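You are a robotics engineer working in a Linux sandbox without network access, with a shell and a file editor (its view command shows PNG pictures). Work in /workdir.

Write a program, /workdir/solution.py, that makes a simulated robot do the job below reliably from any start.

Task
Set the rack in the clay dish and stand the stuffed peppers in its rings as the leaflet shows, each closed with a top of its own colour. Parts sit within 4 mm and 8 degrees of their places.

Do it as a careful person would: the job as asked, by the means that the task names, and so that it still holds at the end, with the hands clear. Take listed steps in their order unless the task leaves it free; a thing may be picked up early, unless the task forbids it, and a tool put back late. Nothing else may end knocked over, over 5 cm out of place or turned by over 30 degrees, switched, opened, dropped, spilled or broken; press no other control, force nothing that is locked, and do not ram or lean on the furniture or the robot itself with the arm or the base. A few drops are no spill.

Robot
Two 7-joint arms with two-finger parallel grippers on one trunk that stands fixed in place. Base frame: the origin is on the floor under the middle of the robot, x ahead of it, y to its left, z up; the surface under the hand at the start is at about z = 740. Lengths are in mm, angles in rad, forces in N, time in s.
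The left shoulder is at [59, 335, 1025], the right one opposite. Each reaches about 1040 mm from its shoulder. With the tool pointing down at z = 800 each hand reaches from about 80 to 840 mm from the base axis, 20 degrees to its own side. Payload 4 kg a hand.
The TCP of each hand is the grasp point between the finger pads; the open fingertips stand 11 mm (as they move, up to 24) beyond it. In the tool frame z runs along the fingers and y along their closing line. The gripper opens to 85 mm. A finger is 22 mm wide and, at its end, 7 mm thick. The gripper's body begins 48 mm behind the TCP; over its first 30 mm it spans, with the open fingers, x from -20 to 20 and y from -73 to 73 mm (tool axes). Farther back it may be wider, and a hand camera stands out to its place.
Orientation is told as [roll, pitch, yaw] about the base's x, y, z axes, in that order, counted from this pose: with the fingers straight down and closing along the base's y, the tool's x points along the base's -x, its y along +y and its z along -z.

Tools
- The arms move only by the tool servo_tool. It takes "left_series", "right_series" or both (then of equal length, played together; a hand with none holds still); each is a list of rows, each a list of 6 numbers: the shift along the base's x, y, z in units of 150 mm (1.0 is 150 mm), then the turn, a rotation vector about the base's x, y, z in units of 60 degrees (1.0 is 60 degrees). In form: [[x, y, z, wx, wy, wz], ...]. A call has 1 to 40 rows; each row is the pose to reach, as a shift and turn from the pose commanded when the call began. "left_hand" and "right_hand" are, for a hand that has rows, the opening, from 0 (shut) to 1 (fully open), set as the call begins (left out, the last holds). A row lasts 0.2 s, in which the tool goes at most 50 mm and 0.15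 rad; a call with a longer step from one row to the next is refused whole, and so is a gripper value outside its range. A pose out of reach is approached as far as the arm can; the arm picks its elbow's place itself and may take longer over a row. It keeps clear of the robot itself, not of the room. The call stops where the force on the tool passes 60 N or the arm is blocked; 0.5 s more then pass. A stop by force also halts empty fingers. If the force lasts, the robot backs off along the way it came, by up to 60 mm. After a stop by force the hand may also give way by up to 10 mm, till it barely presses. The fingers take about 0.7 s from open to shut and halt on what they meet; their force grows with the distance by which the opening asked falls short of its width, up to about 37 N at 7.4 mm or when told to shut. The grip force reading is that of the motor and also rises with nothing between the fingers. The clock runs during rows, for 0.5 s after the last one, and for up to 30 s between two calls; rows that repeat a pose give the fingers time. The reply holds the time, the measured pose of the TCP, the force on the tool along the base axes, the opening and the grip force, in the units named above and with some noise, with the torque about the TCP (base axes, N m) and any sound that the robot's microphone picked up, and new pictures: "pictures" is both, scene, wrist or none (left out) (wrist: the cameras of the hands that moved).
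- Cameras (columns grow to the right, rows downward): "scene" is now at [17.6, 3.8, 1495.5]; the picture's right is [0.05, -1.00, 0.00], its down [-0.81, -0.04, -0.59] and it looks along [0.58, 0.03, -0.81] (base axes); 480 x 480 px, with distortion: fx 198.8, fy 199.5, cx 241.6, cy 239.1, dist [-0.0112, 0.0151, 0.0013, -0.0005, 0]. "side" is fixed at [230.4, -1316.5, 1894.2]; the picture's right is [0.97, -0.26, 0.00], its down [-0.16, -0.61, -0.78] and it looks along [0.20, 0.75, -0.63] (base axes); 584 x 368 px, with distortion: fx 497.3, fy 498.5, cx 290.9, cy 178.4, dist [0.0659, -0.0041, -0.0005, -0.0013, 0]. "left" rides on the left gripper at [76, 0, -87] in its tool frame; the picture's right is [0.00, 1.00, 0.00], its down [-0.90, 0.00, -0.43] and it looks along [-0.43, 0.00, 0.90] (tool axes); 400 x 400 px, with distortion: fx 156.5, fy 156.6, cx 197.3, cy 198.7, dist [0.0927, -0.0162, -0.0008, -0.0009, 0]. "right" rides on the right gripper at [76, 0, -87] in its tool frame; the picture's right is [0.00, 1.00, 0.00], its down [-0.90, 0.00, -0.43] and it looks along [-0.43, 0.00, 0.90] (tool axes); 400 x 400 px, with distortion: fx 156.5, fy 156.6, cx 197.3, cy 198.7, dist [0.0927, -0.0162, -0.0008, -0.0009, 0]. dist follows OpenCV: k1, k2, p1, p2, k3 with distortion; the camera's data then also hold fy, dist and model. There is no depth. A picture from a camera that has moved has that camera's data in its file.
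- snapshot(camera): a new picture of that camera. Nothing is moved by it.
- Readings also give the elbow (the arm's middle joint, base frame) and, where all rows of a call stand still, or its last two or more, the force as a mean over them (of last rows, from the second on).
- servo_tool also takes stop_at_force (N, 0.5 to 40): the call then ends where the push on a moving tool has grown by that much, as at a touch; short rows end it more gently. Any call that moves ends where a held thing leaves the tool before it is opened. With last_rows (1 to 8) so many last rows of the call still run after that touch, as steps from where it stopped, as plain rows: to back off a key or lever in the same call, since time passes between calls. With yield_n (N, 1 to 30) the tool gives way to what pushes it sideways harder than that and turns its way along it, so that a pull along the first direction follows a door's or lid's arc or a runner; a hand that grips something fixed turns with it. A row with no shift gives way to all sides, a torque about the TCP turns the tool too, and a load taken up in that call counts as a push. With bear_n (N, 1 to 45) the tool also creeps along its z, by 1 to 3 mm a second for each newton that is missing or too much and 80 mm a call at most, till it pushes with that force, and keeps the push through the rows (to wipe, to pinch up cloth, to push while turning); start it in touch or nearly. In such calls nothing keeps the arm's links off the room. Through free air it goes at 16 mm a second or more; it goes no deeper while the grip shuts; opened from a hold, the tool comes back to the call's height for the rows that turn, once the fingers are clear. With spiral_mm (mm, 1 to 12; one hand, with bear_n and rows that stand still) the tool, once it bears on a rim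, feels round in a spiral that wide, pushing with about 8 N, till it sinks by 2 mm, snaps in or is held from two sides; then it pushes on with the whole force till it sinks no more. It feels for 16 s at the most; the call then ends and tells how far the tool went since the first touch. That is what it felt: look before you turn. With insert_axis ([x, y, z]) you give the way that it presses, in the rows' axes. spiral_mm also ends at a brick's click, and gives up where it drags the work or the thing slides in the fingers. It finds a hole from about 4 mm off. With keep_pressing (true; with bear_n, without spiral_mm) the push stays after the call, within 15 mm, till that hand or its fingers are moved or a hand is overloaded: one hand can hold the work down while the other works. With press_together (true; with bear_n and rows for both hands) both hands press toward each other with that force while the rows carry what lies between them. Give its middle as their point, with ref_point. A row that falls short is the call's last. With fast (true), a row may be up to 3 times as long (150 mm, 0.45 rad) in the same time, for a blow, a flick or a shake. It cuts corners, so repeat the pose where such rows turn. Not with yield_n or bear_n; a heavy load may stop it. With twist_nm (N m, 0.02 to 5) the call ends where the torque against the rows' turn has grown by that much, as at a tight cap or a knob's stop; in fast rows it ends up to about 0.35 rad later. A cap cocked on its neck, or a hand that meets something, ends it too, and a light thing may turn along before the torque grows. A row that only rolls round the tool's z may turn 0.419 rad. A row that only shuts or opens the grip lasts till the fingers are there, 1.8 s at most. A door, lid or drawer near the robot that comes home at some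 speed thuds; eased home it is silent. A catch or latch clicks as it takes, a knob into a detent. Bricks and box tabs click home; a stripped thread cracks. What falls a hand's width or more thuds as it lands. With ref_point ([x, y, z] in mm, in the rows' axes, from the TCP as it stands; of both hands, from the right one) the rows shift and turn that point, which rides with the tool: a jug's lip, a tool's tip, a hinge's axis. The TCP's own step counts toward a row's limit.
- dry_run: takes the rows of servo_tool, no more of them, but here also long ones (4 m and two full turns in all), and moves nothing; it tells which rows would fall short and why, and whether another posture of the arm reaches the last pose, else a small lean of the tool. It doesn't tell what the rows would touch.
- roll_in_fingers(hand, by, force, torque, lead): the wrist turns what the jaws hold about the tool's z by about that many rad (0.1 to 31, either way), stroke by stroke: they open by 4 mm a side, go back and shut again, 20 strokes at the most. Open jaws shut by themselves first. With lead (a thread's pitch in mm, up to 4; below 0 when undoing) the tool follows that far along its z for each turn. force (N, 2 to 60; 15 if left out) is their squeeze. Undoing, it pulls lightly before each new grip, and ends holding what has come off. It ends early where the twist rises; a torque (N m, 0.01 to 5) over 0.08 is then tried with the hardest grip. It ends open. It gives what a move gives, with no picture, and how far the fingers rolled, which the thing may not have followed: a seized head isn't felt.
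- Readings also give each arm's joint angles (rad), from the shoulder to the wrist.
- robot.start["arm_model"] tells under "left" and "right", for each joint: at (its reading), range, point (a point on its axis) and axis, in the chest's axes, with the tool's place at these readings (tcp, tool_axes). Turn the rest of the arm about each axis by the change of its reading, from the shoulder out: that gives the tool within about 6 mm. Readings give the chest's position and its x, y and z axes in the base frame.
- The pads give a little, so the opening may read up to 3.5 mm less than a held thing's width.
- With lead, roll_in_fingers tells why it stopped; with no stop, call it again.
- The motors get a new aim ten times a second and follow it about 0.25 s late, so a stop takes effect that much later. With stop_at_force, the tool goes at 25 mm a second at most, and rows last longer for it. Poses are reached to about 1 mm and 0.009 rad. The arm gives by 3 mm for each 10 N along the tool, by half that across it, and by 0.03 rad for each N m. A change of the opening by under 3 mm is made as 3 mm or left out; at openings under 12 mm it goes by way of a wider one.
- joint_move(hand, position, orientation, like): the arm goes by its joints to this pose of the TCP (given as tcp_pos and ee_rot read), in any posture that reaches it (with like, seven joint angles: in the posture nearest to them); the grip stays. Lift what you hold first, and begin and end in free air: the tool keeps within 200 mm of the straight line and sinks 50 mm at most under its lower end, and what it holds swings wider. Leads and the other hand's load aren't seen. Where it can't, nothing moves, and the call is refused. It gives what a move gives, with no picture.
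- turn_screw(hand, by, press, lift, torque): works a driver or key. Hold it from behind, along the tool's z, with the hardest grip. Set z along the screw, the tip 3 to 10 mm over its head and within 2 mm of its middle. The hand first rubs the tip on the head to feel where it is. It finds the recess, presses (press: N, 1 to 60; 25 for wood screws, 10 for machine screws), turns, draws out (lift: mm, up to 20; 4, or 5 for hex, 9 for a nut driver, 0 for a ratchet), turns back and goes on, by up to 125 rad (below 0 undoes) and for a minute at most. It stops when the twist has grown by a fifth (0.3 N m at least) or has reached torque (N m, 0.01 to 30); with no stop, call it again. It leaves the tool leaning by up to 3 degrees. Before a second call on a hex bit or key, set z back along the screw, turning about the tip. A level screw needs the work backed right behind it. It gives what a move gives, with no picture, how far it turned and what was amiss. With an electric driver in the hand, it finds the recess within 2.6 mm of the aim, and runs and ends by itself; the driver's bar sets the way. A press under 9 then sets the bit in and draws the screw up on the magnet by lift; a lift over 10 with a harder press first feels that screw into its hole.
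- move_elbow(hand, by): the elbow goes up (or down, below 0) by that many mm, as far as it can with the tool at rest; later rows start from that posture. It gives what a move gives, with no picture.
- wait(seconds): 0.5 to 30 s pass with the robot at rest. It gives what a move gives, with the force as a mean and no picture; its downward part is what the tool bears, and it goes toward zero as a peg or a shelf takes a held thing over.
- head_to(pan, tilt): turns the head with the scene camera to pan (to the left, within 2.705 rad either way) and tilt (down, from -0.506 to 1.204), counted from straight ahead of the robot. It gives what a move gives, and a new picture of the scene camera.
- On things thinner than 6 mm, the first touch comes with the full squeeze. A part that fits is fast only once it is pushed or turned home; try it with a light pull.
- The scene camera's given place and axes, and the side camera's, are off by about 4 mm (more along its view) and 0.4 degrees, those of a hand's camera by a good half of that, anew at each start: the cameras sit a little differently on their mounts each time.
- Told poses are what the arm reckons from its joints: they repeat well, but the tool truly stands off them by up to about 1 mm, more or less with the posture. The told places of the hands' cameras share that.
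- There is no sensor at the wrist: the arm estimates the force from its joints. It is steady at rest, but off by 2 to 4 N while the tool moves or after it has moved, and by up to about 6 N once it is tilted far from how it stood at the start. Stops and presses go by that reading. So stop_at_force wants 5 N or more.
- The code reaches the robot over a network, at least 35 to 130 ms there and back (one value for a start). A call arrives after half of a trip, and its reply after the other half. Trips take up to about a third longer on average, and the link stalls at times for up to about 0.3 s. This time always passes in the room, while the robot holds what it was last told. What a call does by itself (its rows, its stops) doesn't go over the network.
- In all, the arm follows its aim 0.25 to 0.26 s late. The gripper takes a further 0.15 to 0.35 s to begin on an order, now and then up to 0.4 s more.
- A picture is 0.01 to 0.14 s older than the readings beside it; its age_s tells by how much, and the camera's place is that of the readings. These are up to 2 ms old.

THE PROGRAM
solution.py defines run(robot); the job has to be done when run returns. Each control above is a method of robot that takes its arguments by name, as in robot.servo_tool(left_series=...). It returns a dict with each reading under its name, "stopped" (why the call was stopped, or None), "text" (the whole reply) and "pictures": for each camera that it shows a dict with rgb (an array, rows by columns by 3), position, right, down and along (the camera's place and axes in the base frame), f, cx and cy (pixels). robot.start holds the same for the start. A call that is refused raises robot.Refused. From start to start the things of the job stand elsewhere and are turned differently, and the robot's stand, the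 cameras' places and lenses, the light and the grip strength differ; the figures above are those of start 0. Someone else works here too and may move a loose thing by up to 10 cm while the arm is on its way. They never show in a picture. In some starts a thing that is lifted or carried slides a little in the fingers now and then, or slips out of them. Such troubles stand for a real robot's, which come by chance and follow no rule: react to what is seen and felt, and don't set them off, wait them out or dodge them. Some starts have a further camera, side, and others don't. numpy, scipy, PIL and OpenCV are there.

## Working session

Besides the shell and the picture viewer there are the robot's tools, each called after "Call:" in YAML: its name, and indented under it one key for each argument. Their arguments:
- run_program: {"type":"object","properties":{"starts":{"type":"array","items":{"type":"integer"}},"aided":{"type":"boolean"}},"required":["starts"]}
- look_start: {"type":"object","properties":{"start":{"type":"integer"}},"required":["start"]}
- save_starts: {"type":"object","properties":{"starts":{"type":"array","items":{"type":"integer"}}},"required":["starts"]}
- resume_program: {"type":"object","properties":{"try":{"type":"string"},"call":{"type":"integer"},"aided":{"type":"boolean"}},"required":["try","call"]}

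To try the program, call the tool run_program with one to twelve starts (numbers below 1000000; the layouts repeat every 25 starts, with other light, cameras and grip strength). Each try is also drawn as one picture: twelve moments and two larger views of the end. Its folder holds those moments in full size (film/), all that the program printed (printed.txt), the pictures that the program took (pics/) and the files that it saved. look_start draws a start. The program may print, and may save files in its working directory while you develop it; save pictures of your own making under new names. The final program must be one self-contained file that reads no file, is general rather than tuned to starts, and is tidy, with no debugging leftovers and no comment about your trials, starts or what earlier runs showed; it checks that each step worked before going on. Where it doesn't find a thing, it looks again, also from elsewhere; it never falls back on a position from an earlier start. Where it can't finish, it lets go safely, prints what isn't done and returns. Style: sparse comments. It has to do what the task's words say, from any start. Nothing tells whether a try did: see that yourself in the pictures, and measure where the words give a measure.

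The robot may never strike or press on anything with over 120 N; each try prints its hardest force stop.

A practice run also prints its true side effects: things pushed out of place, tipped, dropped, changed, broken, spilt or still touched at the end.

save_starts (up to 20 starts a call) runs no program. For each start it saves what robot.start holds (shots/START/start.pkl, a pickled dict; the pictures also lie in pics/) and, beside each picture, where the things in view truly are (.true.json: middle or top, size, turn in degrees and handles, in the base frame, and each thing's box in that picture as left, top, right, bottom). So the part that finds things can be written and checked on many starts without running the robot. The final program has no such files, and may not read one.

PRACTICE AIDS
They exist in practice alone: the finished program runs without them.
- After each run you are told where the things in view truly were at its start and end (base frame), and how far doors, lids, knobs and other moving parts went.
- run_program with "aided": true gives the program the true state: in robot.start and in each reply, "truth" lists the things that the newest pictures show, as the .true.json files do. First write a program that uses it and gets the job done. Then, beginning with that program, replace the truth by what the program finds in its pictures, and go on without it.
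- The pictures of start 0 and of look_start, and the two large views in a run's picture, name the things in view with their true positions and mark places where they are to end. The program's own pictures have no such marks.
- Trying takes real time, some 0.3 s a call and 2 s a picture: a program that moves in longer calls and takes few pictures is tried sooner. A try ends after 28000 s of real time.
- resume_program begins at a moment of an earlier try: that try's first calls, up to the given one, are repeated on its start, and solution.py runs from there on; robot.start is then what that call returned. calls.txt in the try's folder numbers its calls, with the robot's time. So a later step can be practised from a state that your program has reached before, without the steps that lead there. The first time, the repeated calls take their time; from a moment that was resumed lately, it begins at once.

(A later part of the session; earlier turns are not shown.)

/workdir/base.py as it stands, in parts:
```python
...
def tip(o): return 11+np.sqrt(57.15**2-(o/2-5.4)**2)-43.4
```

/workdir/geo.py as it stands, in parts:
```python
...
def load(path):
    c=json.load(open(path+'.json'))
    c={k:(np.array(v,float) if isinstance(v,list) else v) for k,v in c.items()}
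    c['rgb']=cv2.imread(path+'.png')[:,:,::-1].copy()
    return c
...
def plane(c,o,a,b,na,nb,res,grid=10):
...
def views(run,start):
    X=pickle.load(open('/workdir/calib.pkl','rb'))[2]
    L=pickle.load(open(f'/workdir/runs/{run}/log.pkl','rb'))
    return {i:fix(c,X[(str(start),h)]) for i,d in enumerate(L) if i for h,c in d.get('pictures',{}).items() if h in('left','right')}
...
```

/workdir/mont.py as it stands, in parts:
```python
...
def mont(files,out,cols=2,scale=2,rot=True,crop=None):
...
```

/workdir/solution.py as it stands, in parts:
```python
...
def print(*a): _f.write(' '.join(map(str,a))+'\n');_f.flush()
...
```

```bash
cd /workdir; ls; cat base.py; cat geo.py; cat calib_fit.py; cat tl.py mont.py
```

```text
base.py
calib.pkl
calib_fit.py
geo.py
mont.py
pics
runs
shots
solution.py
start0
tl.py
import numpy as np, cv2
from scipy.spatial.transform import Rotation as Rot
R0=np.diag([-1.,1.,-1.])
def rpy(r,p,y): return Rot.from_euler('xyz',[r,p,y]).as_matrix()@R0
class Bot:
    def __init__(s,robot):
        s.r=robot; s.last=robot.start; s.log=[robot.start]
    def pose(s,h):
        return np.array(s.last[h+'_tcp_pos'],float), rpy(*s.last[h+'_ee_rot'])
    def move(s,h,p=None,R=None,step=40,astep=0.12,hold=0,**kw):
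        p0,Ra=s.pose(h)
        p=p0 if p is None else np.array(p,float)
        R=Ra if R is None else R
        d=p-p0; w=Rot.from_matrix(R@Ra.T).as_rotvec()
        n=int(max(1,np.ceil(np.linalg.norm(d)/step),np.ceil(np.linalg.norm(w)/astep)))
        rows=[[*(d*k/n/150),*(w*k/n/(np.pi/3))] for k in range(1,n+1)]
        rows+= [rows[-1]]*hold
        if 'grip' in kw: kw[h+'_hand']=kw.pop('grip')/85
        s.last=s.r.servo_tool(**{h+'_series':[[float(v) for v in r] for r in rows]},**kw)
        s.log.append(s.last)
        print(h,np.round(p,1),'->',s.last[h+'_tcp_pos'],s.last[h+'_ee_rot'],'F',s.last[h+'_wrist_force'],'op',s.last[h+'_opening'],s.last[h+'_finger_force'],s.last['stopped'],'t',s.last['t'])
        return s.last
    def save(s):
        import pickle; pickle.dump(s.log,open('log.pkl','wb'))
    def tr(s,*names):
        for t in s.last.get('truth',[]):
            if any(n in t['name'] for n in names): print('    ',t['name'],t['centre'],t['yaw'],t['tilt'],t['foot_top_z'])
def Rz(a): return Rot.from_rotvec([0,0,a]).as_matrix()
def ori(tilt,az,spin=0):
    return Rz(az)@Rot.from_rotvec([0,-tilt,0]).as_matrix()@Rz(spin)@R0
def lean(az,tilt): return Rz(az)@Rot.from_rotvec([0,-tilt,0]).as_matrix()@np.diag([1.,-1,-1])
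def tip(o): return 11+np.sqrt(57.15**2-(o/2-5.4)**2)-43.4
import numpy as np,cv2,json
def load(path):
    c=json.load(open(path+'.json'))
    c={k:(np.array(v,float) if isinstance(v,list) else v) for k,v in c.items()}
    c['rgb']=cv2.imread(path+'.png')[:,:,::-1].copy()
    return c
def proj(c,P):
    P=np.asarray(P,float)-c['position']
    z=P@c['along']; x=P@c['right']/z; y=P@c['down']/z
    k1,k2,p1,p2,k3=c['dist']; r=x*x+y*y; g=1+k1*r+k2*r*r+k3*r**3
    u=x*g+2*p1*x*y+p2*(r+2*x*x); v=y*g+p1*(r+2*y*y)+2*p2*x*y
    bad=(z<=0)|(r>3.2)
    return np.stack([np.where(bad,-99,u*c['f']+c['cx']),np.where(bad,-99,v*c['fy']+c['cy'])],-1)
def rays(c,uv):
    K=np.array([[c['f'],0,c['cx']],[0,c['fy'],c['cy']],[0,0,1]])
    n=cv2.undistortPointsIter(np.asarray(uv,float).reshape(-1,1,2),K,c['dist'],None,None,(3,30,1e-6))[:,0]
    d=n[:,:1]*c['right']+n[:,1:]*c['down']+c['along']
    return d/np.linalg.norm(d,axis=1,keepdims=True)
def plane(c,o,a,b,na,nb,res,grid=10):
    # picture of plane through o; a: right, b: up
    i=np.arange(-nb,nb+1e-6,res)[::-1]; j=np.arange(-na,na+1e-6,res)
    P=np.array(o,float)+j[None,:,None]*np.array(a,float)+i[:,None,None]*np.array(b,float)
    uv=proj(c,P).astype(np.float32)
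    im=cv2.remap(c['rgb'],uv[...,0],uv[...,1],cv2.INTER_CUBIC)[:,:,::-1].copy()
    if grid:
        o2=im.copy()
        for g in np.arange(-(na//grid)*grid,na+1,grid):
            x=int(round((g+na)/res)); cv2.line(o2,(x,0),(x,im.shape[0]),(255,255,0) if g else (255,0,255),1)
        for g in np.arange(-(nb//grid)*grid,nb+1,grid):
            y=int(round((nb-g)/res)); cv2.line(o2,(0,y),(im.shape[1],y),(255,255,0) if g else (255,0,255),1)
        im=cv2.addWeighted(im,.7,o2,.3,0)
    return im
def tri(cs,uvs):
    A=np.zeros((3,3));b=np.zeros(3)
    for c,uv in zip(cs,uvs):
        d=rays(c,[uv])[0];M=np.eye(3)-np.outer(d,d);A+=M;b+=M@c['position']
    return np.linalg.solve(A,b)
import pickle
from scipy.spatial.transform import Rotation as Rot
_a=np.radians(25.5);M=np.array([[0,1,0],[-np.cos(_a),0,-np.sin(_a)],[-np.sin(_a),0,np.cos(_a)]]).T
P0=np.array([75.8,0,-87.])
def fix(c,x):
    Rt=np.array([c['right'],c['down'],c['along']]).T@M.T
    R=Rt@Rot.from_rotvec(x[3:6]/1000).as_matrix()@M
    return dict(c,position=c['position']+Rt@x[:3],right=R[:,0],down=R[:,1],along=R[:,2])
def views(run,start):
    X=pickle.load(open('/workdir/calib.pkl','rb'))[2]
    L=pickle.load(open(f'/workdir/runs/{run}/log.pkl','rb'))
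    return {i:fix(c,X[(str(start),h)]) for i,d in enumerate(L) if i for h,c in d.get('pictures',{}).items() if h in('left','right')}
def facing(c,o,na,nb,res,grid=5):
    d=np.array(o,float)-c['position'];a=np.cross(d,[0,0,1.]);a/=np.linalg.norm(a)
    return plane(c,o,a,[0,0,1],na,nb,res,grid)
import pickle,glob,numpy as np,cv2
from scipy.ndimage import map_coordinates
from scipy.optimize import least_squares
from scipy.sparse import lil_matrix
from scipy.spatial.transform import Rotation as Rot
from geo import *
np.set_printoptions(precision=2,suppress=True,linewidth=200)
a=np.radians(25.5);M=np.array([[0,1,0],[-np.cos(a),0,-np.sin(a)],[-np.sin(a),0,np.cos(a)]]).T
P0=np.array([75.8,0,-87.])
L=pickle.load(open('runs/006_start0/log.pkl','rb'))
ref=L[1]['pictures']['left']
def cam(x,c=ref):
    R=Rot.from_rotvec(x[3:6]/1000).as_matrix()@M
    return dict(c,position=P0+x[:3],right=R[:,0],down=R[:,1],along=R[:,2])
def px(u,v): return [(u+.5)/3-.5+20,(v+.5)/3-.5+190]
def onplane(x,uv,ax,val):
    c=cam(x);d=rays(c,[uv])[0];return c['position']+d*(val-c['position'][ax])/d[ax]
# reference camera from pad corners
cor=[([11,-42.6,11],px(355.5,104)),([11,42.6,11],px(699,106)),([-11,-42.6,11],px(365.5,160)),([-11,42.6,11],px(691,162))]
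x0=least_squares(lambda x:np.r_[np.ravel([proj(cam(x),p)-q for p,q in cor])/.3,x[:3]/2,x[3:]/4],np.zeros(6)).x
print(x0)
segs=[((329,104),(353,104),11),((356,110),(364,152),None),((361,171),(303,294),-11),((325,106),(306,125),11),
 ((280,139),(218,218),7),((281,328),(317,424),-14),((409,359),(460,359),14),((469,361),(516,374),14),((392,385),(358,403),30),((356,405),(332,427),30),((100,280),(150,267),8),((405,362),(402,377),14)]
V=[]
for p,q,xx in segs:
    V.append([onplane(x0,px(*r),*((0,xx) if xx is not None else (1,-42.6))) for r in(p,q)])
V=np.array(V);V[...,1]*=-1
print(V.reshape(-1,6))
T=np.linspace(0,1,6)
def pts(V):
    A=V[:,0,None]+(V[:,1]-V[:,0])[:,None]*T[None,:,None]
    D=np.repeat((V[:,1]-V[:,0])[:,None],len(T),1)
    return np.concatenate([A,A*[1,-1,1]]).reshape(-1,3),np.concatenate([D,D*[1,-1,1]]).reshape(-1,3)
def normals(c,V):
    A,D=pts(V);u=proj(c,A);t=proj(c,A+D*.01)-u;t/=np.linalg.norm(t,axis=1,keepdims=True)
    return u,np.stack([t[:,1],-t[:,0]],1)
g0=cv2.GaussianBlur(ref['rgb'].mean(2),(0,0),1.)
u,n=normals(cam(x0),V)
sm=lambda g,u:map_coordinates(g,[u[...,1],u[...,0]],order=1)
SG=np.sign((sm(g0,u+3*n)-sm(g0,u-3*n)).reshape(-1,len(T)).mean(1)).repeat(len(T))
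print(SG[::len(T)])
def measure(g,c,V,w):
    u,n=normals(c,V);n=n*SG[:,None];s=np.arange(-w,w+.01,.25)
    I=sm(g,u[:,None]+s[None,:,None]*n[:,None])
    G=(I[:,4:]-I[:,:-4]);s=s[2:-2]
    dark=np.median(g[360:390,180:220])
    ins=sm(g,u[:,None]+(s[None,:,None]-2.5)*n[:,None])
    G=G*(ins<dark*2+25)
    k=G.argmax(1).clip(3,len(s)-4);i=np.arange(len(k))
    W=np.stack([G[i,k+j] for j in range(-3,4)],1);pk=W[:,3]
    W=(W-.7*pk[:,None]).clip(0)+1e-9
    d=s[k]+.25*(W*np.arange(-3,4)).sum(1)/W.sum(1)
    return u+d[:,None]*n,n,pk>12
imgs=[];names=[]
for f in sorted(glob.glob('shots/*/start.pkl'),key=lambda f:int(f.split('/')[1])):
    d=pickle.load(open(f,'rb'))
    for h in('left','right'):
        imgs.append(cv2.GaussianBlur(d['pictures'][h]['rgb'].mean(2),(0,0),.7));names.append((f.split('/')[1],h))
X=np.zeros((len(imgs),7))
def fitcam(g,x,V,ws):
    for w in ws:
        m,n,ok=measure(g,cam(x),V,w);A,_=pts(V)
        f=lambda x:np.r_[(((proj(cam(x),A)-m)*n).sum(1)+x[6])[ok]/(w/10),x[:3]/2.5/2,x[3:6]/4/2,x[6]/1]
        x=least_squares(f,x,loss='cauchy').x
    return x,m,n,ok
V0=V.copy()
for it in range(3):
    ms=[]
    for i,g in enumerate(imgs):
        X[i],*m=fitcam(g,X[i],V,(12,6,3) if it==0 else (3,));ms.append(m)
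    nv=V.size;npt=len(SG)
    def F(z):
        V=z[:nv].reshape(-1,2,3);X=z[nv:].reshape(-1,7);A,_=pts(V)
        r=[(((proj(cam(x),A)-m)*n).sum(1)+x[6])*ok/.2 for x,(m,n,ok) in zip(X,ms)]
        r=np.concatenate(r)*WT
        D=V0[:,1]-V0[:,0];D/=np.linalg.norm(D,axis=1,keepdims=True)
        hard=np.r_[V[0,0,0]-V[0,1,0],V[0,0,2]-V[1,0,2],V[1,:,1]-42.6,V[2,:,1]-42.6,V[0,0,2]-V[0,1,2],V[1,0,2]-V[1,1,2],V[2:,0,0]-V[2:,1,0],V[7,0,0]-V[6,0,0],V[11,0,0]-V[6,0,0],V[6,0,2]-V[6,1,2]]/.01
        return np.r_[r,(X/[2,2,2,3,3,3,.2]).ravel(),((V-V0)/10).ravel(),((V-V0)*D[:,None]).sum(2).ravel()/.7,hard]
    z=np.r_[V.ravel(),X.ravel()]
    for gn in range(15):
        WT=1.;r=F(z)[:len(imgs)*npt];WT=1/np.sqrt(1+r*r)
        r=F(z);J=np.zeros((len(r),len(z)),np.float32)
        for k in range(nv):
            e=z.copy();e[k]+=1e-4;J[:,k]=(F(e)-r)/1e-4
        N=len(imgs)
        for k in range(7):
            e=z.copy();e[nv+k::7]+=1e-4;dr=(F(e)-r)/1e-4
            for i in range(N):
                J[i*npt:(i+1)*npt,nv+7*i+k]=dr[i*npt:(i+1)*npt];J[N*npt+7*i+k,nv+7*i+k]=dr[N*npt+7*i+k]
        J=J.astype(float);z=z-np.linalg.solve(J.T@J+np.eye(len(z))*.5,J.T@r)
    V=z[:nv].reshape(-1,2,3);X=z[nv:].reshape(-1,7)
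    print(it,(r**2).sum(),'mean',X.mean(0),'sd',X.std(0))
print(V.reshape(-1,6))
res=np.array([np.where(ok,((proj(cam(x),pts(V)[0])-m)*n).sum(1)+x[6],np.nan) for x,(m,n,ok) in zip(X,ms)])
print('med',np.nanmedian(res.reshape(len(X),-1,len(T)),axis=(0,2)));print('mad',np.nanmedian(abs(res).reshape(len(X),-1,len(T)),axis=(0,2)))
for k in range(8): print(names[k],X[k])
print(X[0::2].mean(0),X[1::2].mean(0))
pickle.dump((V,SG,dict(zip(names,X))),open('calib.pkl','wb'))
import json,glob,sys
def things(s):
    out={}
    for f in glob.glob(f'/workdir/shots/{s}/pics/*.true.json'):
        for t in json.load(open(f))['things']:
            out[(t['name'],tuple(t['centre']))]=t
    return sorted(out.values(),key=lambda t:t['name'])
if __name__=='__main__':
    for s in sys.argv[1:]:
        print('---',s)
        for t in things(s): print(t['name'],t['centre'],t['size'],t["yaw"],"tilt",t["tilt"],t['foot_top_z'],{k:v for k,v in t.items() if k not in('name','centre','size','yaw','foot_top_z','box','tilt')} or '')
import cv2,numpy as np,sys
def mont(files,out,cols=2,scale=2,rot=True,crop=None):
    ims=[]
    for f in files:
        i=cv2.imread(f) if isinstance(f,str) else f
        if crop: i=i[crop[0]:crop[1],crop[2]:crop[3]]
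        if rot: i=i[::-1,::-1]
        i=cv2.resize(i,None,fx=scale,fy=scale,interpolation=cv2.INTER_CUBIC)
        if isinstance(f,str): cv2.putText(i,f.split('/')[-1][:-4],(5,15),0,0.5,(255,255,0),1)
        ims.append(i)
    H=max(i.shape[0] for i in ims);W=max(i.shape[1] for i in ims)
    ims=[np.pad(i,((0,H-i.shape[0]),(0,W-i.shape[1]),(0,0))) for i in ims]
    while len(ims)%cols: ims.append(np.zeros_like(ims[0]))
    cv2.imwrite(out,np.vstack([np.hstack(ims[k:k+cols]) for k in range(0,len(ims),cols)]))
```

```bash
cd /workdir; cat solution.py; cat runs/010_start0/log.txt; ls runs runs/010_start0 runs/010_start0/pics
```

```text
import numpy as np, cv2
from scipy.spatial.transform import Rotation as Rot
R0=np.diag([-1.,1.,-1.])
def rpy(r,p,y): return Rot.from_euler('xyz',[r,p,y]).as_matrix()@R0
class Bot:
    def __init__(s,robot):
        s.r=robot; s.last=robot.start; s.log=[robot.start]
    def pose(s,h):
        return np.array(s.last[h+'_tcp_pos'],float), rpy(*s.last[h+'_ee_rot'])
    def move(s,h,p=None,R=None,step=40,astep=0.12,hold=0,**kw):
        p0,Ra=s.pose(h)
        p=p0 if p is None else np.array(p,float)
        R=Ra if R is None else R
        d=p-p0; w=Rot.from_matrix(R@Ra.T).as_rotvec()
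        n=int(max(1,np.ceil(np.linalg.norm(d)/step),np.ceil(np.linalg.norm(w)/astep)))
        rows=[[*(d*k/n/150),*(w*k/n/(np.pi/3))] for k in range(1,n+1)]
        rows+= [rows[-1]]*hold
        if 'grip' in kw: kw[h+'_hand']=kw.pop('grip')/85
        s.last=s.r.servo_tool(**{h+'_series':[[float(v) for v in r] for r in rows]},**kw)
        s.log.append(s.last)
        print(h,np.round(p,1),'->',s.last[h+'_tcp_pos'],s.last[h+'_ee_rot'],'F',s.last[h+'_wrist_force'],'op',s.last[h+'_opening'],s.last[h+'_finger_force'],s.last['stopped'],'t',s.last['t'])
        return s.last
    def save(s):
        import pickle; pickle.dump(s.log,open('log.pkl','wb'))
    def tr(s,*names):
        for t in s.last.get('truth',[]):
            if any(n in t['name'] for n in names): print('    ',t['name'],t['centre'],t['yaw'],t['tilt'],t['foot_top_z'])
def Rz(a): return Rot.from_rotvec([0,0,a]).as_matrix()
def ori(tilt,az,spin=0):
    return Rz(az)@Rot.from_rotvec([0,-tilt,0]).as_matrix()@Rz(spin)@R0
def lean(az,tilt): return Rz(az)@Rot.from_rotvec([0,-tilt,0]).as_matrix()@np.diag([1.,-1,-1])
def tip(o): return 11+np.sqrt(57.15**2-(o/2-5.4)**2)-43.4
_f=open('log.txt','w')
def print(*a): _f.write(' '.join(map(str,a))+'\n');_f.flush()
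def run(robot):
    b=Bot(robot)
    b.move('left',[500,300,980],lean(-1.6,0)); b.move('left',[500,300,980],lean(0,0))
    b.move('right',[450,-300,980],lean(1.6,0)); b.move('right',[450,-300,980],lean(0,0))
    t=0.
    def at(p,az,o): return np.array(p,float)-lean(az,t)[:,2]*(tip(o)-12)
    p=at([475,190,740+31],0,9)
    b.move('left',p+[0,0,50],lean(0,t),grip=36)
    b.move('left',p,lean(0,t),step=20,hold=2)
    b.move('left',p,lean(0,t),grip=16,hold=4)
    b.move('left',p,lean(0,t),grip=7.5,hold=6)
    b.move('left',p+[0,0,100],lean(0,t),hold=2)
    b.move('left',[520,120,1000],lean(0,0),hold=2)
    def snap():
        r=robot.snapshot(camera='right');b.log.append({**b.last,**r});print('snap',len(b.log)-1)
    b.move('right',[470,-160,980],lean(1.4,.7))
    b.move('right',[520,-40,980],lean(1.57,1.45),hold=2);snap()
    b.move('right',[520,60,900],lean(1.57,1.45),hold=2);snap()
    b.move('right',[520,-40,980],lean(1.57,1.45),hold=2)
    b.move('left',[520,120,1000],lean(-1.57,0),hold=2);snap()
    b.move('left',[520,120,1000],lean(0,0),hold=2)
    b.move('left',p+[0,0,50],lean(0,t))
    b.move('left',p+[0,0,1.5],lean(0,t),step=10,hold=2)
    b.move('left',grip=50,hold=5)
    b.move('left',p+[0,0,100],lean(0,t))
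    b.move('left',[520,120,1000],lean(1.57,0),hold=2);snap()
    b.move('left',grip=85,hold=5);snap()
    b.save()
left [500. 300. 980.] -> [499.9, 299.8, 980.2] [0.004, 0.005, 1.546] F [-1.4, -0.9, 0.6] op 85.2 0.0 None t 3.2
left [500. 300. 980.] -> [500.2, 300.3, 980.1] [0.0, -0.004, 3.136] F [-1.8, -0.8, -0.6] op 85.2 0.1 None t 6.6
right [ 450. -300.  980.] -> [449.7, -300.4, 979.1] [-0.005, 0.0, -1.546] F [1.0, 0.8, -0.8] op 85.2 0.1 None t 9.8
right [ 450. -300.  980.] -> [450.3, -299.2, 981.5] [0.003, 0.004, -3.14] F [2.0, 0.3, -0.2] op 85.2 0.1 None t 13.2
left [475.  190.  833.7] -> [474.1, 189.9, 833.8] [-0.003, -0.004, -3.14] F [-1.2, 0.1, -0.1] op 36.4 0.0 None t 14.7
left [475.  190.  783.7] -> [475.9, 189.8, 783.4] [-0.004, 0.003, -3.14] F [-1.8, -1.1, -0.5] op 36.4 0.1 None t 16.3
left [475.  190.  783.7] -> [474.7, 189.8, 783.8] [0.005, 0.005, -3.14] F [-1.9, -0.5, -0.6] op 15.6 0.0 None t 17.9
left [475.  190.  783.7] -> [474.7, 190.5, 783.7] [-0.003, -0.002, -3.14] F [-1.2, 0.8, -0.4] op 9.6 6.1 None t 19.8
left [475.  190.  883.7] -> [475.8, 190.3, 883.8] [0.0, -0.001, 3.135] F [-0.3, -0.9, -0.7] op 9.6 6.7 None t 21.4
left [ 520.  120. 1000.] -> [519.5, 119.5, 1000.0] [0.002, 0.0, -3.14] F [-1.8, 1.3, -0.4] op 9.6 6.6 None t 23.2
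right [ 470. -160.  980.] -> [470.2, -160.1, 979.6] [0.005, 0.694, -1.738] F [1.6, -1.1, 2.3] op 85.2 0.1 None t 26.3
right [520. -40. 980.] -> [520.2, -40.0, 979.4] [-0.054, 1.447, -1.625] F [1.9, -1.8, 1.8] op 85.2 0.1 None t 28.7
snap 13
right [520.  60. 900.] -> [518.9, 60.3, 900.3] [0.014, 1.456, -1.559] F [3.2, -0.9, 2.2] op 85.2 0.0 None t 30.5
snap 15
right [520. -40. 980.] -> [520.3, -40.3, 980.0] [0.011, 1.445, -1.555] F [2.4, 0.7, 1.6] op 85.2 0.1 None t 32.4
left [ 520.  120. 1000.] -> [520.0, 119.9, 1000.1] [-0.002, 0.0, 1.574] F [-0.8, -1.4, 0.2] op 9.6 6.2 None t 36.1
snap 18
left [ 520.  120. 1000.] -> [520.2, 120.5, 1000.1] [0.004, -0.003, -3.14] F [-1.4, -0.8, -1.6] op 9.6 6.3 None t 40.2
left [475.  190.  833.7] -> [474.8, 189.7, 833.3] [-0.005, 0.002, 3.136] F [-1.0, -0.6, 0.1] op 9.6 6.3 None t 42.0
left [475.  190.  785.2] -> [474.2, 190.6, 785.4] [0.005, -0.002, -3.135] F [-1.6, 0.7, -0.8] op 9.6 6.1 None t 43.9
left [474.2 190.6 785.4] -> [474.5, 190.4, 785.8] [0.007, -0.002, -3.135] F [-1.6, 1.1, -0.5] op 50.4 0.1 None t 46.1
left [475.  190.  883.7] -> [475.7, 190.0, 883.3] [-0.002, -0.002, 3.14] F [-0.7, -1.9, 0.5] op 50.4 0.1 None t 47.4
left [ 520.  120. 1000.] -> [520.1, 119.5, 1000.1] [-0.005, 0.0, -1.573] F [-1.3, -1.3, 0.6] op 50.4 0.1 None t 51.2
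snap 25
left [ 520.1  119.5 1000.1] -> [520.0, 119.5, 1000.1] [-0.005, 0.0, -1.574] F [-1.3, -1.3, 0.6] op 85.2 0.0 None t 53.6
snap 27
runs:
002_start1
003_start0
006_start0
007_start0
008_start0
008_start100
008_start25
008_start50
008_start75
009_start0
009_start25
010_start0

runs/010_start0:
calls.txt
film
film.png
log.pkl
log.txt
pics
printed.txt
solution.py

runs/010_start0/pics:
000_left.json
000_left.png
000_right.json
000_right.png
000_scene.json
000_scene.png
000_side.json
000_side.png
017_right.json
017_right.png
019_right.json
019_right.png
023_right.json
023_right.png
033_right.json
033_right.png
035_right.json
035_right.png
```

```bash
cd /workdir; python -c "
from mont import mont
import cv2
fs=['runs/010_start0/pics/%03d_right.png'%k for k in (17,19,23,33,35)]
mont(fs,'pics/m.png',3,1.4,True,(0,260,30,370))
"
```

```text
(no output)
```

View /workdir/pics/m.png

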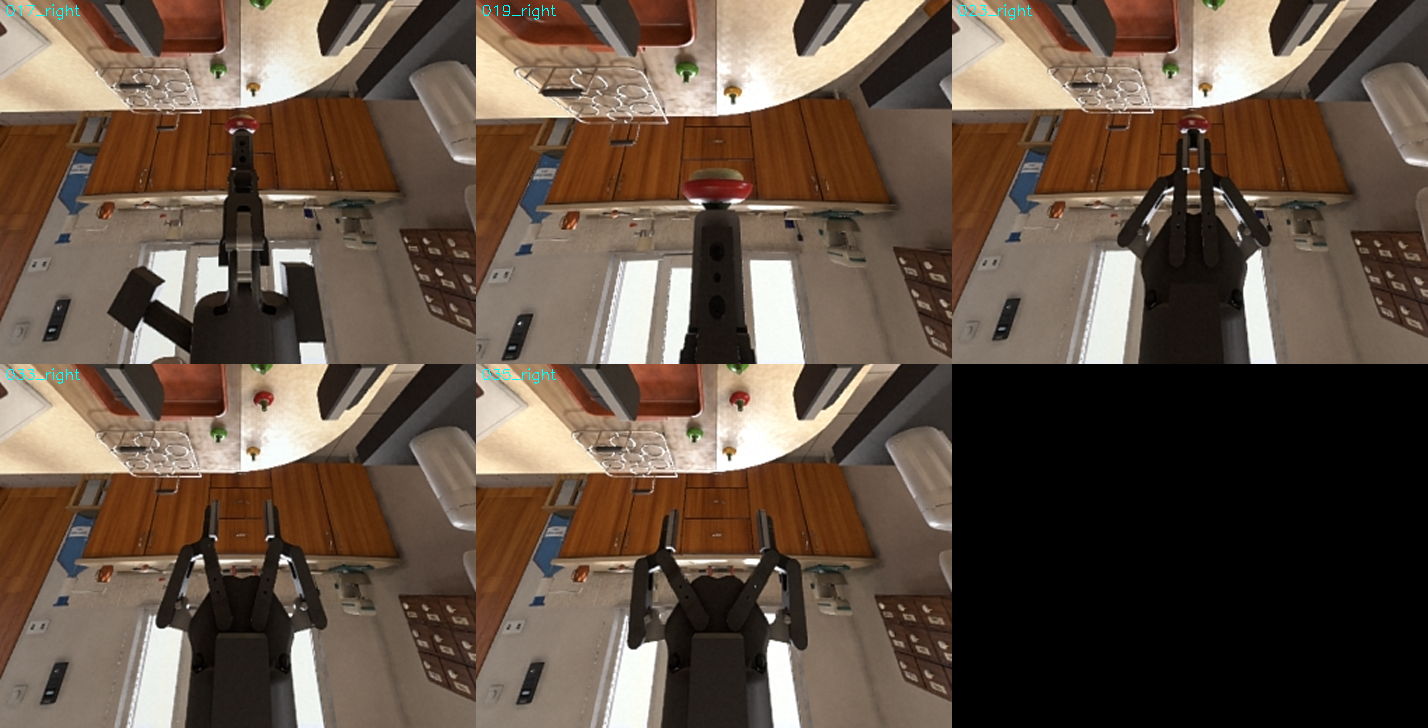

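View /workdir/start0/pics/000_scene.png

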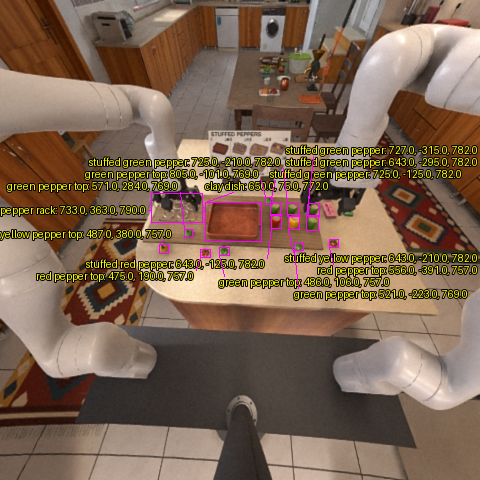

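```bash
cd /workdir; cat > /tmp/g.py <<'E'
import sys;sys.path.insert(0,'/workdir')
from geo import *
from mont import mont
V=views('010_start0',0)
print(V.keys())
ims=[]
for k in (13,18,25,27):
    ims.append(plane(V[k],[520,120,1060],[1,0,0],[0,0,1],120,110,0.6,20))
mont(ims,'pics/m.png',2,1.3,False)
cv2.imwrite('pics/m2.png',plane(V[15],[520,120,980],[1,0,0],[0,0,1],35,30,0.12,5))
E
python /tmp/g.py
```

```text
dict_keys([13, 15, 18, 25, 27])
```

View /workdir/pics/m.png

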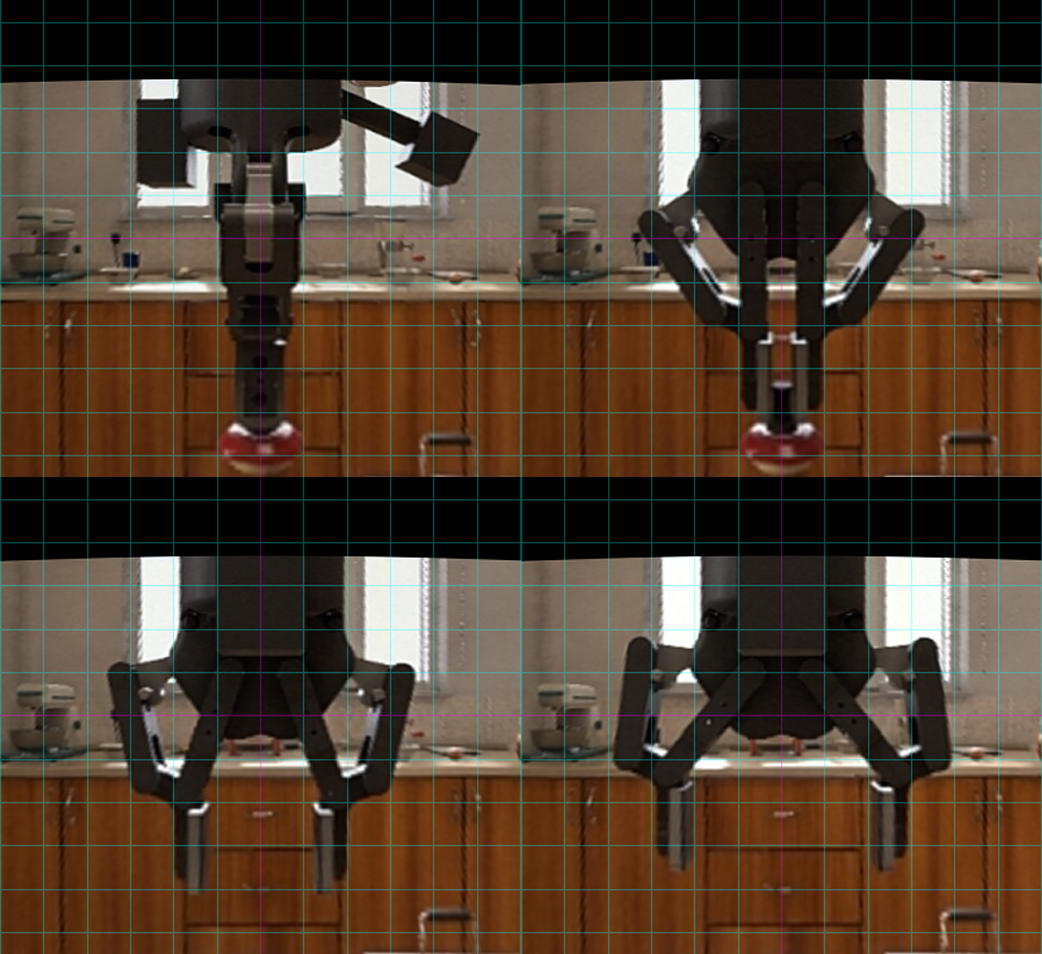

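View /workdir/pics/m2.png

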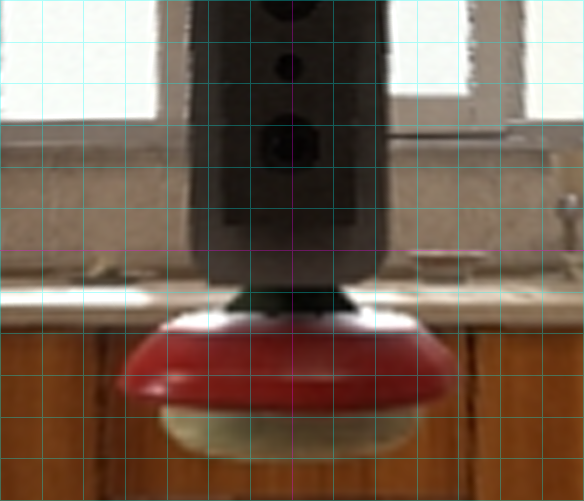

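```bash
cd /workdir
python - <<'E'
import pickle,glob,numpy as np
L=pickle.load(open('runs/007_start0/log.pkl','rb'))
for t in L[0]['truth']:
    if 'green' not in t['name']: print(t)
for s in list(range(12))+[25,50]:
    d=pickle.load(open(f'shots/{s}/start.pkl','rb'))
    print(s,d['left_tcp_pos'],d['left_ee_rot'],d['right_tcp_pos'],d['right_ee_rot'],d['left_joint angles'][6],d['right_joint angles'][6],d['head pan, tilt'] if 'head pan, tilt' in d else '',d['chest position'])
print(d.keys()); print(d['pictures']['left'].keys())
print(L[-1]['text'])
print(d['arm_model']['right'])
E
```

```text
{'name': 'clay dish', 'centre': [650.0, 75.0, 772.0], 'size': [264.0, 212.0, 40.0], 'yaw': -90.0, 'tilt': 0, 'foot_top_z': [752.0, 792.0]}
{'name': 'pepper rack', 'centre': [733.0, 363.0, 790.0], 'size': [232.0, 195.0, 77.0], 'yaw': -90.0, 'tilt': 0, 'foot_top_z': [751.0, 828.0]}
{'name': 'stuffed yellow pepper', 'centre': [643.0, -210.0, 782.0], 'size': [49.0, 49.0, 60.0], 'yaw': -90.0, 'tilt': 0, 'foot_top_z': [752.0, 812.0]}
{'name': 'yellow pepper top', 'centre': [487.0, 380.0, 757.0], 'size': [42.0, 42.0, 35.0], 'yaw': 39.0, 'tilt': 0, 'foot_top_z': [740.0, 775.0]}
{'name': 'stuffed red pepper', 'centre': [643.0, -125.0, 782.0], 'size': [49.0, 49.0, 60.0], 'yaw': -53.0, 'tilt': 0, 'foot_top_z': [752.0, 812.0]}
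{'name': 'red pepper top', 'centre': [556.0, -391.0, 757.0], 'size': [42.0, 42.0, 35.0], 'yaw': -173.0, 'tilt': 0, 'foot_top_z': [740.0, 775.0]}
{'name': 'stuffed red pepper', 'centre': [809.0, -326.0, 782.0], 'size': [49.0, 49.0, 60.0], 'yaw': -112.0, 'tilt': 0, 'foot_top_z': [752.0, 812.0]}
{'name': 'red pepper top', 'centre': [475.0, 190.0, 757.0], 'size': [42.0, 42.0, 35.0], 'yaw': 27.0, 'tilt': 0, 'foot_top_z': [740.0, 775.0]}
0 [490.1, 234.8, 1003.6] [-0.002, 0.0, 0.0] [412.0, -203.0, 1098.6] [0.0, 0.0, 0.0] 2.705 2.426 [0.052, 0.946] [0.3, -0.0, 1024.8]
1 [433.0, 153.7, 1104.0] [0.0, 0.0, -0.002] [424.3, -177.6, 1103.4] [0.002, -0.002, 0.0] 2.587 2.531 [0.236, 0.899] [0.2, 0.0, 1024.8]
2 [427.7, 168.9, 1087.2] [0.002, -0.004, -0.005] [457.0, -294.5, 1029.5] [0.0, 0.0, -0.002] 2.571 2.363 [0.049, 0.759] [-0.1, 0.1, 1024.6]
3 [446.8, 109.9, 1039.7] [0.0, 0.002, 0.0] [482.3, -251.0, 995.1] [0.0, -0.002, -0.002] 2.489 2.393 [0.073, 0.864] [-0.1, 0.0, 1024.9]
4 [513.4, 179.4, 1009.3] [0.0, 0.0, 0.0] [523.0, -371.8, 1007.0] [0.0, 0.0, 0.002] 2.466 -2.627 [-0.023, 0.756] [-0.0, 0.1, 1024.9]
5 [518.7, 162.0, 1026.5] [-0.002, -0.003, 0.0] [472.3, -269.0, 1021.7] [0.0, -0.002, -0.002] 2.569 2.382 [0.014, 0.778] [0.1, 0.0, 1024.9]
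6 [509.8, 187.4, 1002.1] [0.0, 0.0, 0.0] [436.5, -144.6, 1050.8] [0.002, -0.002, 0.0] 2.609 2.473 [0.209, 0.806] [-0.1, -0.1, 1024.8]
7 [437.0, 143.9, 1058.6] [0.0, 0.0, 0.0] [463.9, -283.1, 1096.3] [0.0, 0.0, 0.0] 2.522 2.548 [0.077, 0.881] [0.1, -0.1, 1024.9]
8 [423.5, 179.9, 1088.6] [0.0, 0.0, 0.0] [482.8, -248.3, 1042.9] [-0.002, 0.0, 0.0] 2.63 2.435 [0.216, 0.754] [0.1, -0.1, 1024.8]
9 [481.9, 250.8, 1007.8] [0.0, 0.0, -0.002] [515.2, -173.5, 1027.3] [0.0, 0.0, 0.0] 2.683 2.496 [0.215, 0.991] [0.0, -0.0, 1024.8]
10 [438.3, 137.5, 1101.8] [-0.004, 0.0, -0.002] [430.8, -330.7, 1064.4] [0.0, 0.0, 0.0] 2.461 2.463 [-0.082, 0.874] [0.0, -0.1, 1024.7]
11 [474.2, 265.7, 1056.1] [0.004, -0.002, 0.002] [512.9, -179.5, 1001.2] [0.0, 0.0, 0.0] 2.738 2.466 [0.201, 0.78] [-0.0, 0.1, 1024.8]
25 [423.1, 179.9, 1079.4] [0.0, 0.0, 0.0] [517.3, -168.4, 999.1] [0.0, 0.0, -0.002] 2.656 2.47 [0.014, 0.951] [0.0, 0.1, 1024.5]
50 [478.9, 256.4, 1075.4] [0.0, 0.0, -0.002] [423.5, -179.8, 1099.9] [0.002, -0.002, 0.0] 2.869 2.538 [-0.023, 0.763] [-0.1, -0.0, 1024.9]
dict_keys(['stopped', 'text', 't', 'left_tcp_pos', 'left_ee_rot', 'left_wrist_force', 'left_moment', 'left_opening', 'left_finger_force', 'left_joint angles', 'left_elbow', 'right_tcp_pos', 'right_ee_rot', 'right_wrist_force', 'right_moment', 'right_opening', 'right_finger_force', 'right_joint angles', 'right_elbow', 'chest position', 'chest axes', 'head pan, tilt', 'pictures', 'arm_model'])
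dict_keys(['position', 'right', 'down', 'along', 'f', 'cx', 'cy', 'fy', 'dist', 'model', 'age_s', 'rgb'])
t: 79.2
left_tcp_pos: [499.5, 350.0, 979.9]
left_ee_rot: [0.003, -0.003, 3.14]
left_wrist_force: [0.0, -1.8, -1.4]
left_moment: [0.14, -0.06, 0.03]
left_opening: 24.8
left_finger_force: 0.1
left_joint angles: [0.045, 0.372, 0.134, 1.618, -0.058, 1.159, 0.105]
left_elbow: [214.1, 328.9, 1417.1]
right_tcp_pos: [449.7, -298.9, 979.8]
right_ee_rot: [0.004, 0.0, 3.14]
right_wrist_force: [1.3, -1.2, 0.2]
right_moment: [0.17, 0.03, -0.16]
right_opening: 58.0
right_finger_force: 0.0
right_joint angles: [-0.119, 0.279, -0.253, 1.766, 0.08, 1.107, -0.162]
right_elbow: [172.9, -349.0, 1430.1]
left joints allow a turn about the tool's z of: [4.014, -4.189]
chest position: [0.3, -0.0, 1024.8]
chest axes: [[1.0, 0.0001, 0.0], [-0.0001, 1.0, 0.0], [0.0, 0.0, 1.0]]
head pan, tilt: [0.052, 0.946]
{'at': [-0.23527, 0.28414, -0.84439, 1.44967, 0.21084, 1.49976, 2.53753], 'range': [[-3.05433, 3.05433], [-2.19911, 2.19911], [-3.05433, 3.05433], [0.03491, 2.53073], [-3.05433, 3.05433], [-2.04204, 2.04204], [-3.05433, 3.05433]], 'point': [[60.0, -330.0, -128.4], [58.7, -335.2, 0.0], [114.6, -355.2, 201.9], [168.5, -363.7, 405.2], [336.2, -240.6, 392.2], [423.2, -180.4, 384.9], [423.3, -180.0, 217.5]], 'axis': [[0.0, 0.0, 1.0], [0.2332, 0.9724, 0.0], [-0.2726, 0.0654, -0.9599], [-0.543, 0.8132, 0.2096], [-0.8214, -0.5662, 0.0688], [-0.5675, 0.8234, 0.0007], [-0.0014, -0.0019, 1.0]], 'slides': [False, False, False, False, False, False, False], 'tcp': [423.5, -179.7, 75.4], 'tool_axes': [[-1.0, 0.0006, -0.0014], [0.0006, 1.0, 0.0019], [0.0014, 0.0019, -1.0]]}
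```

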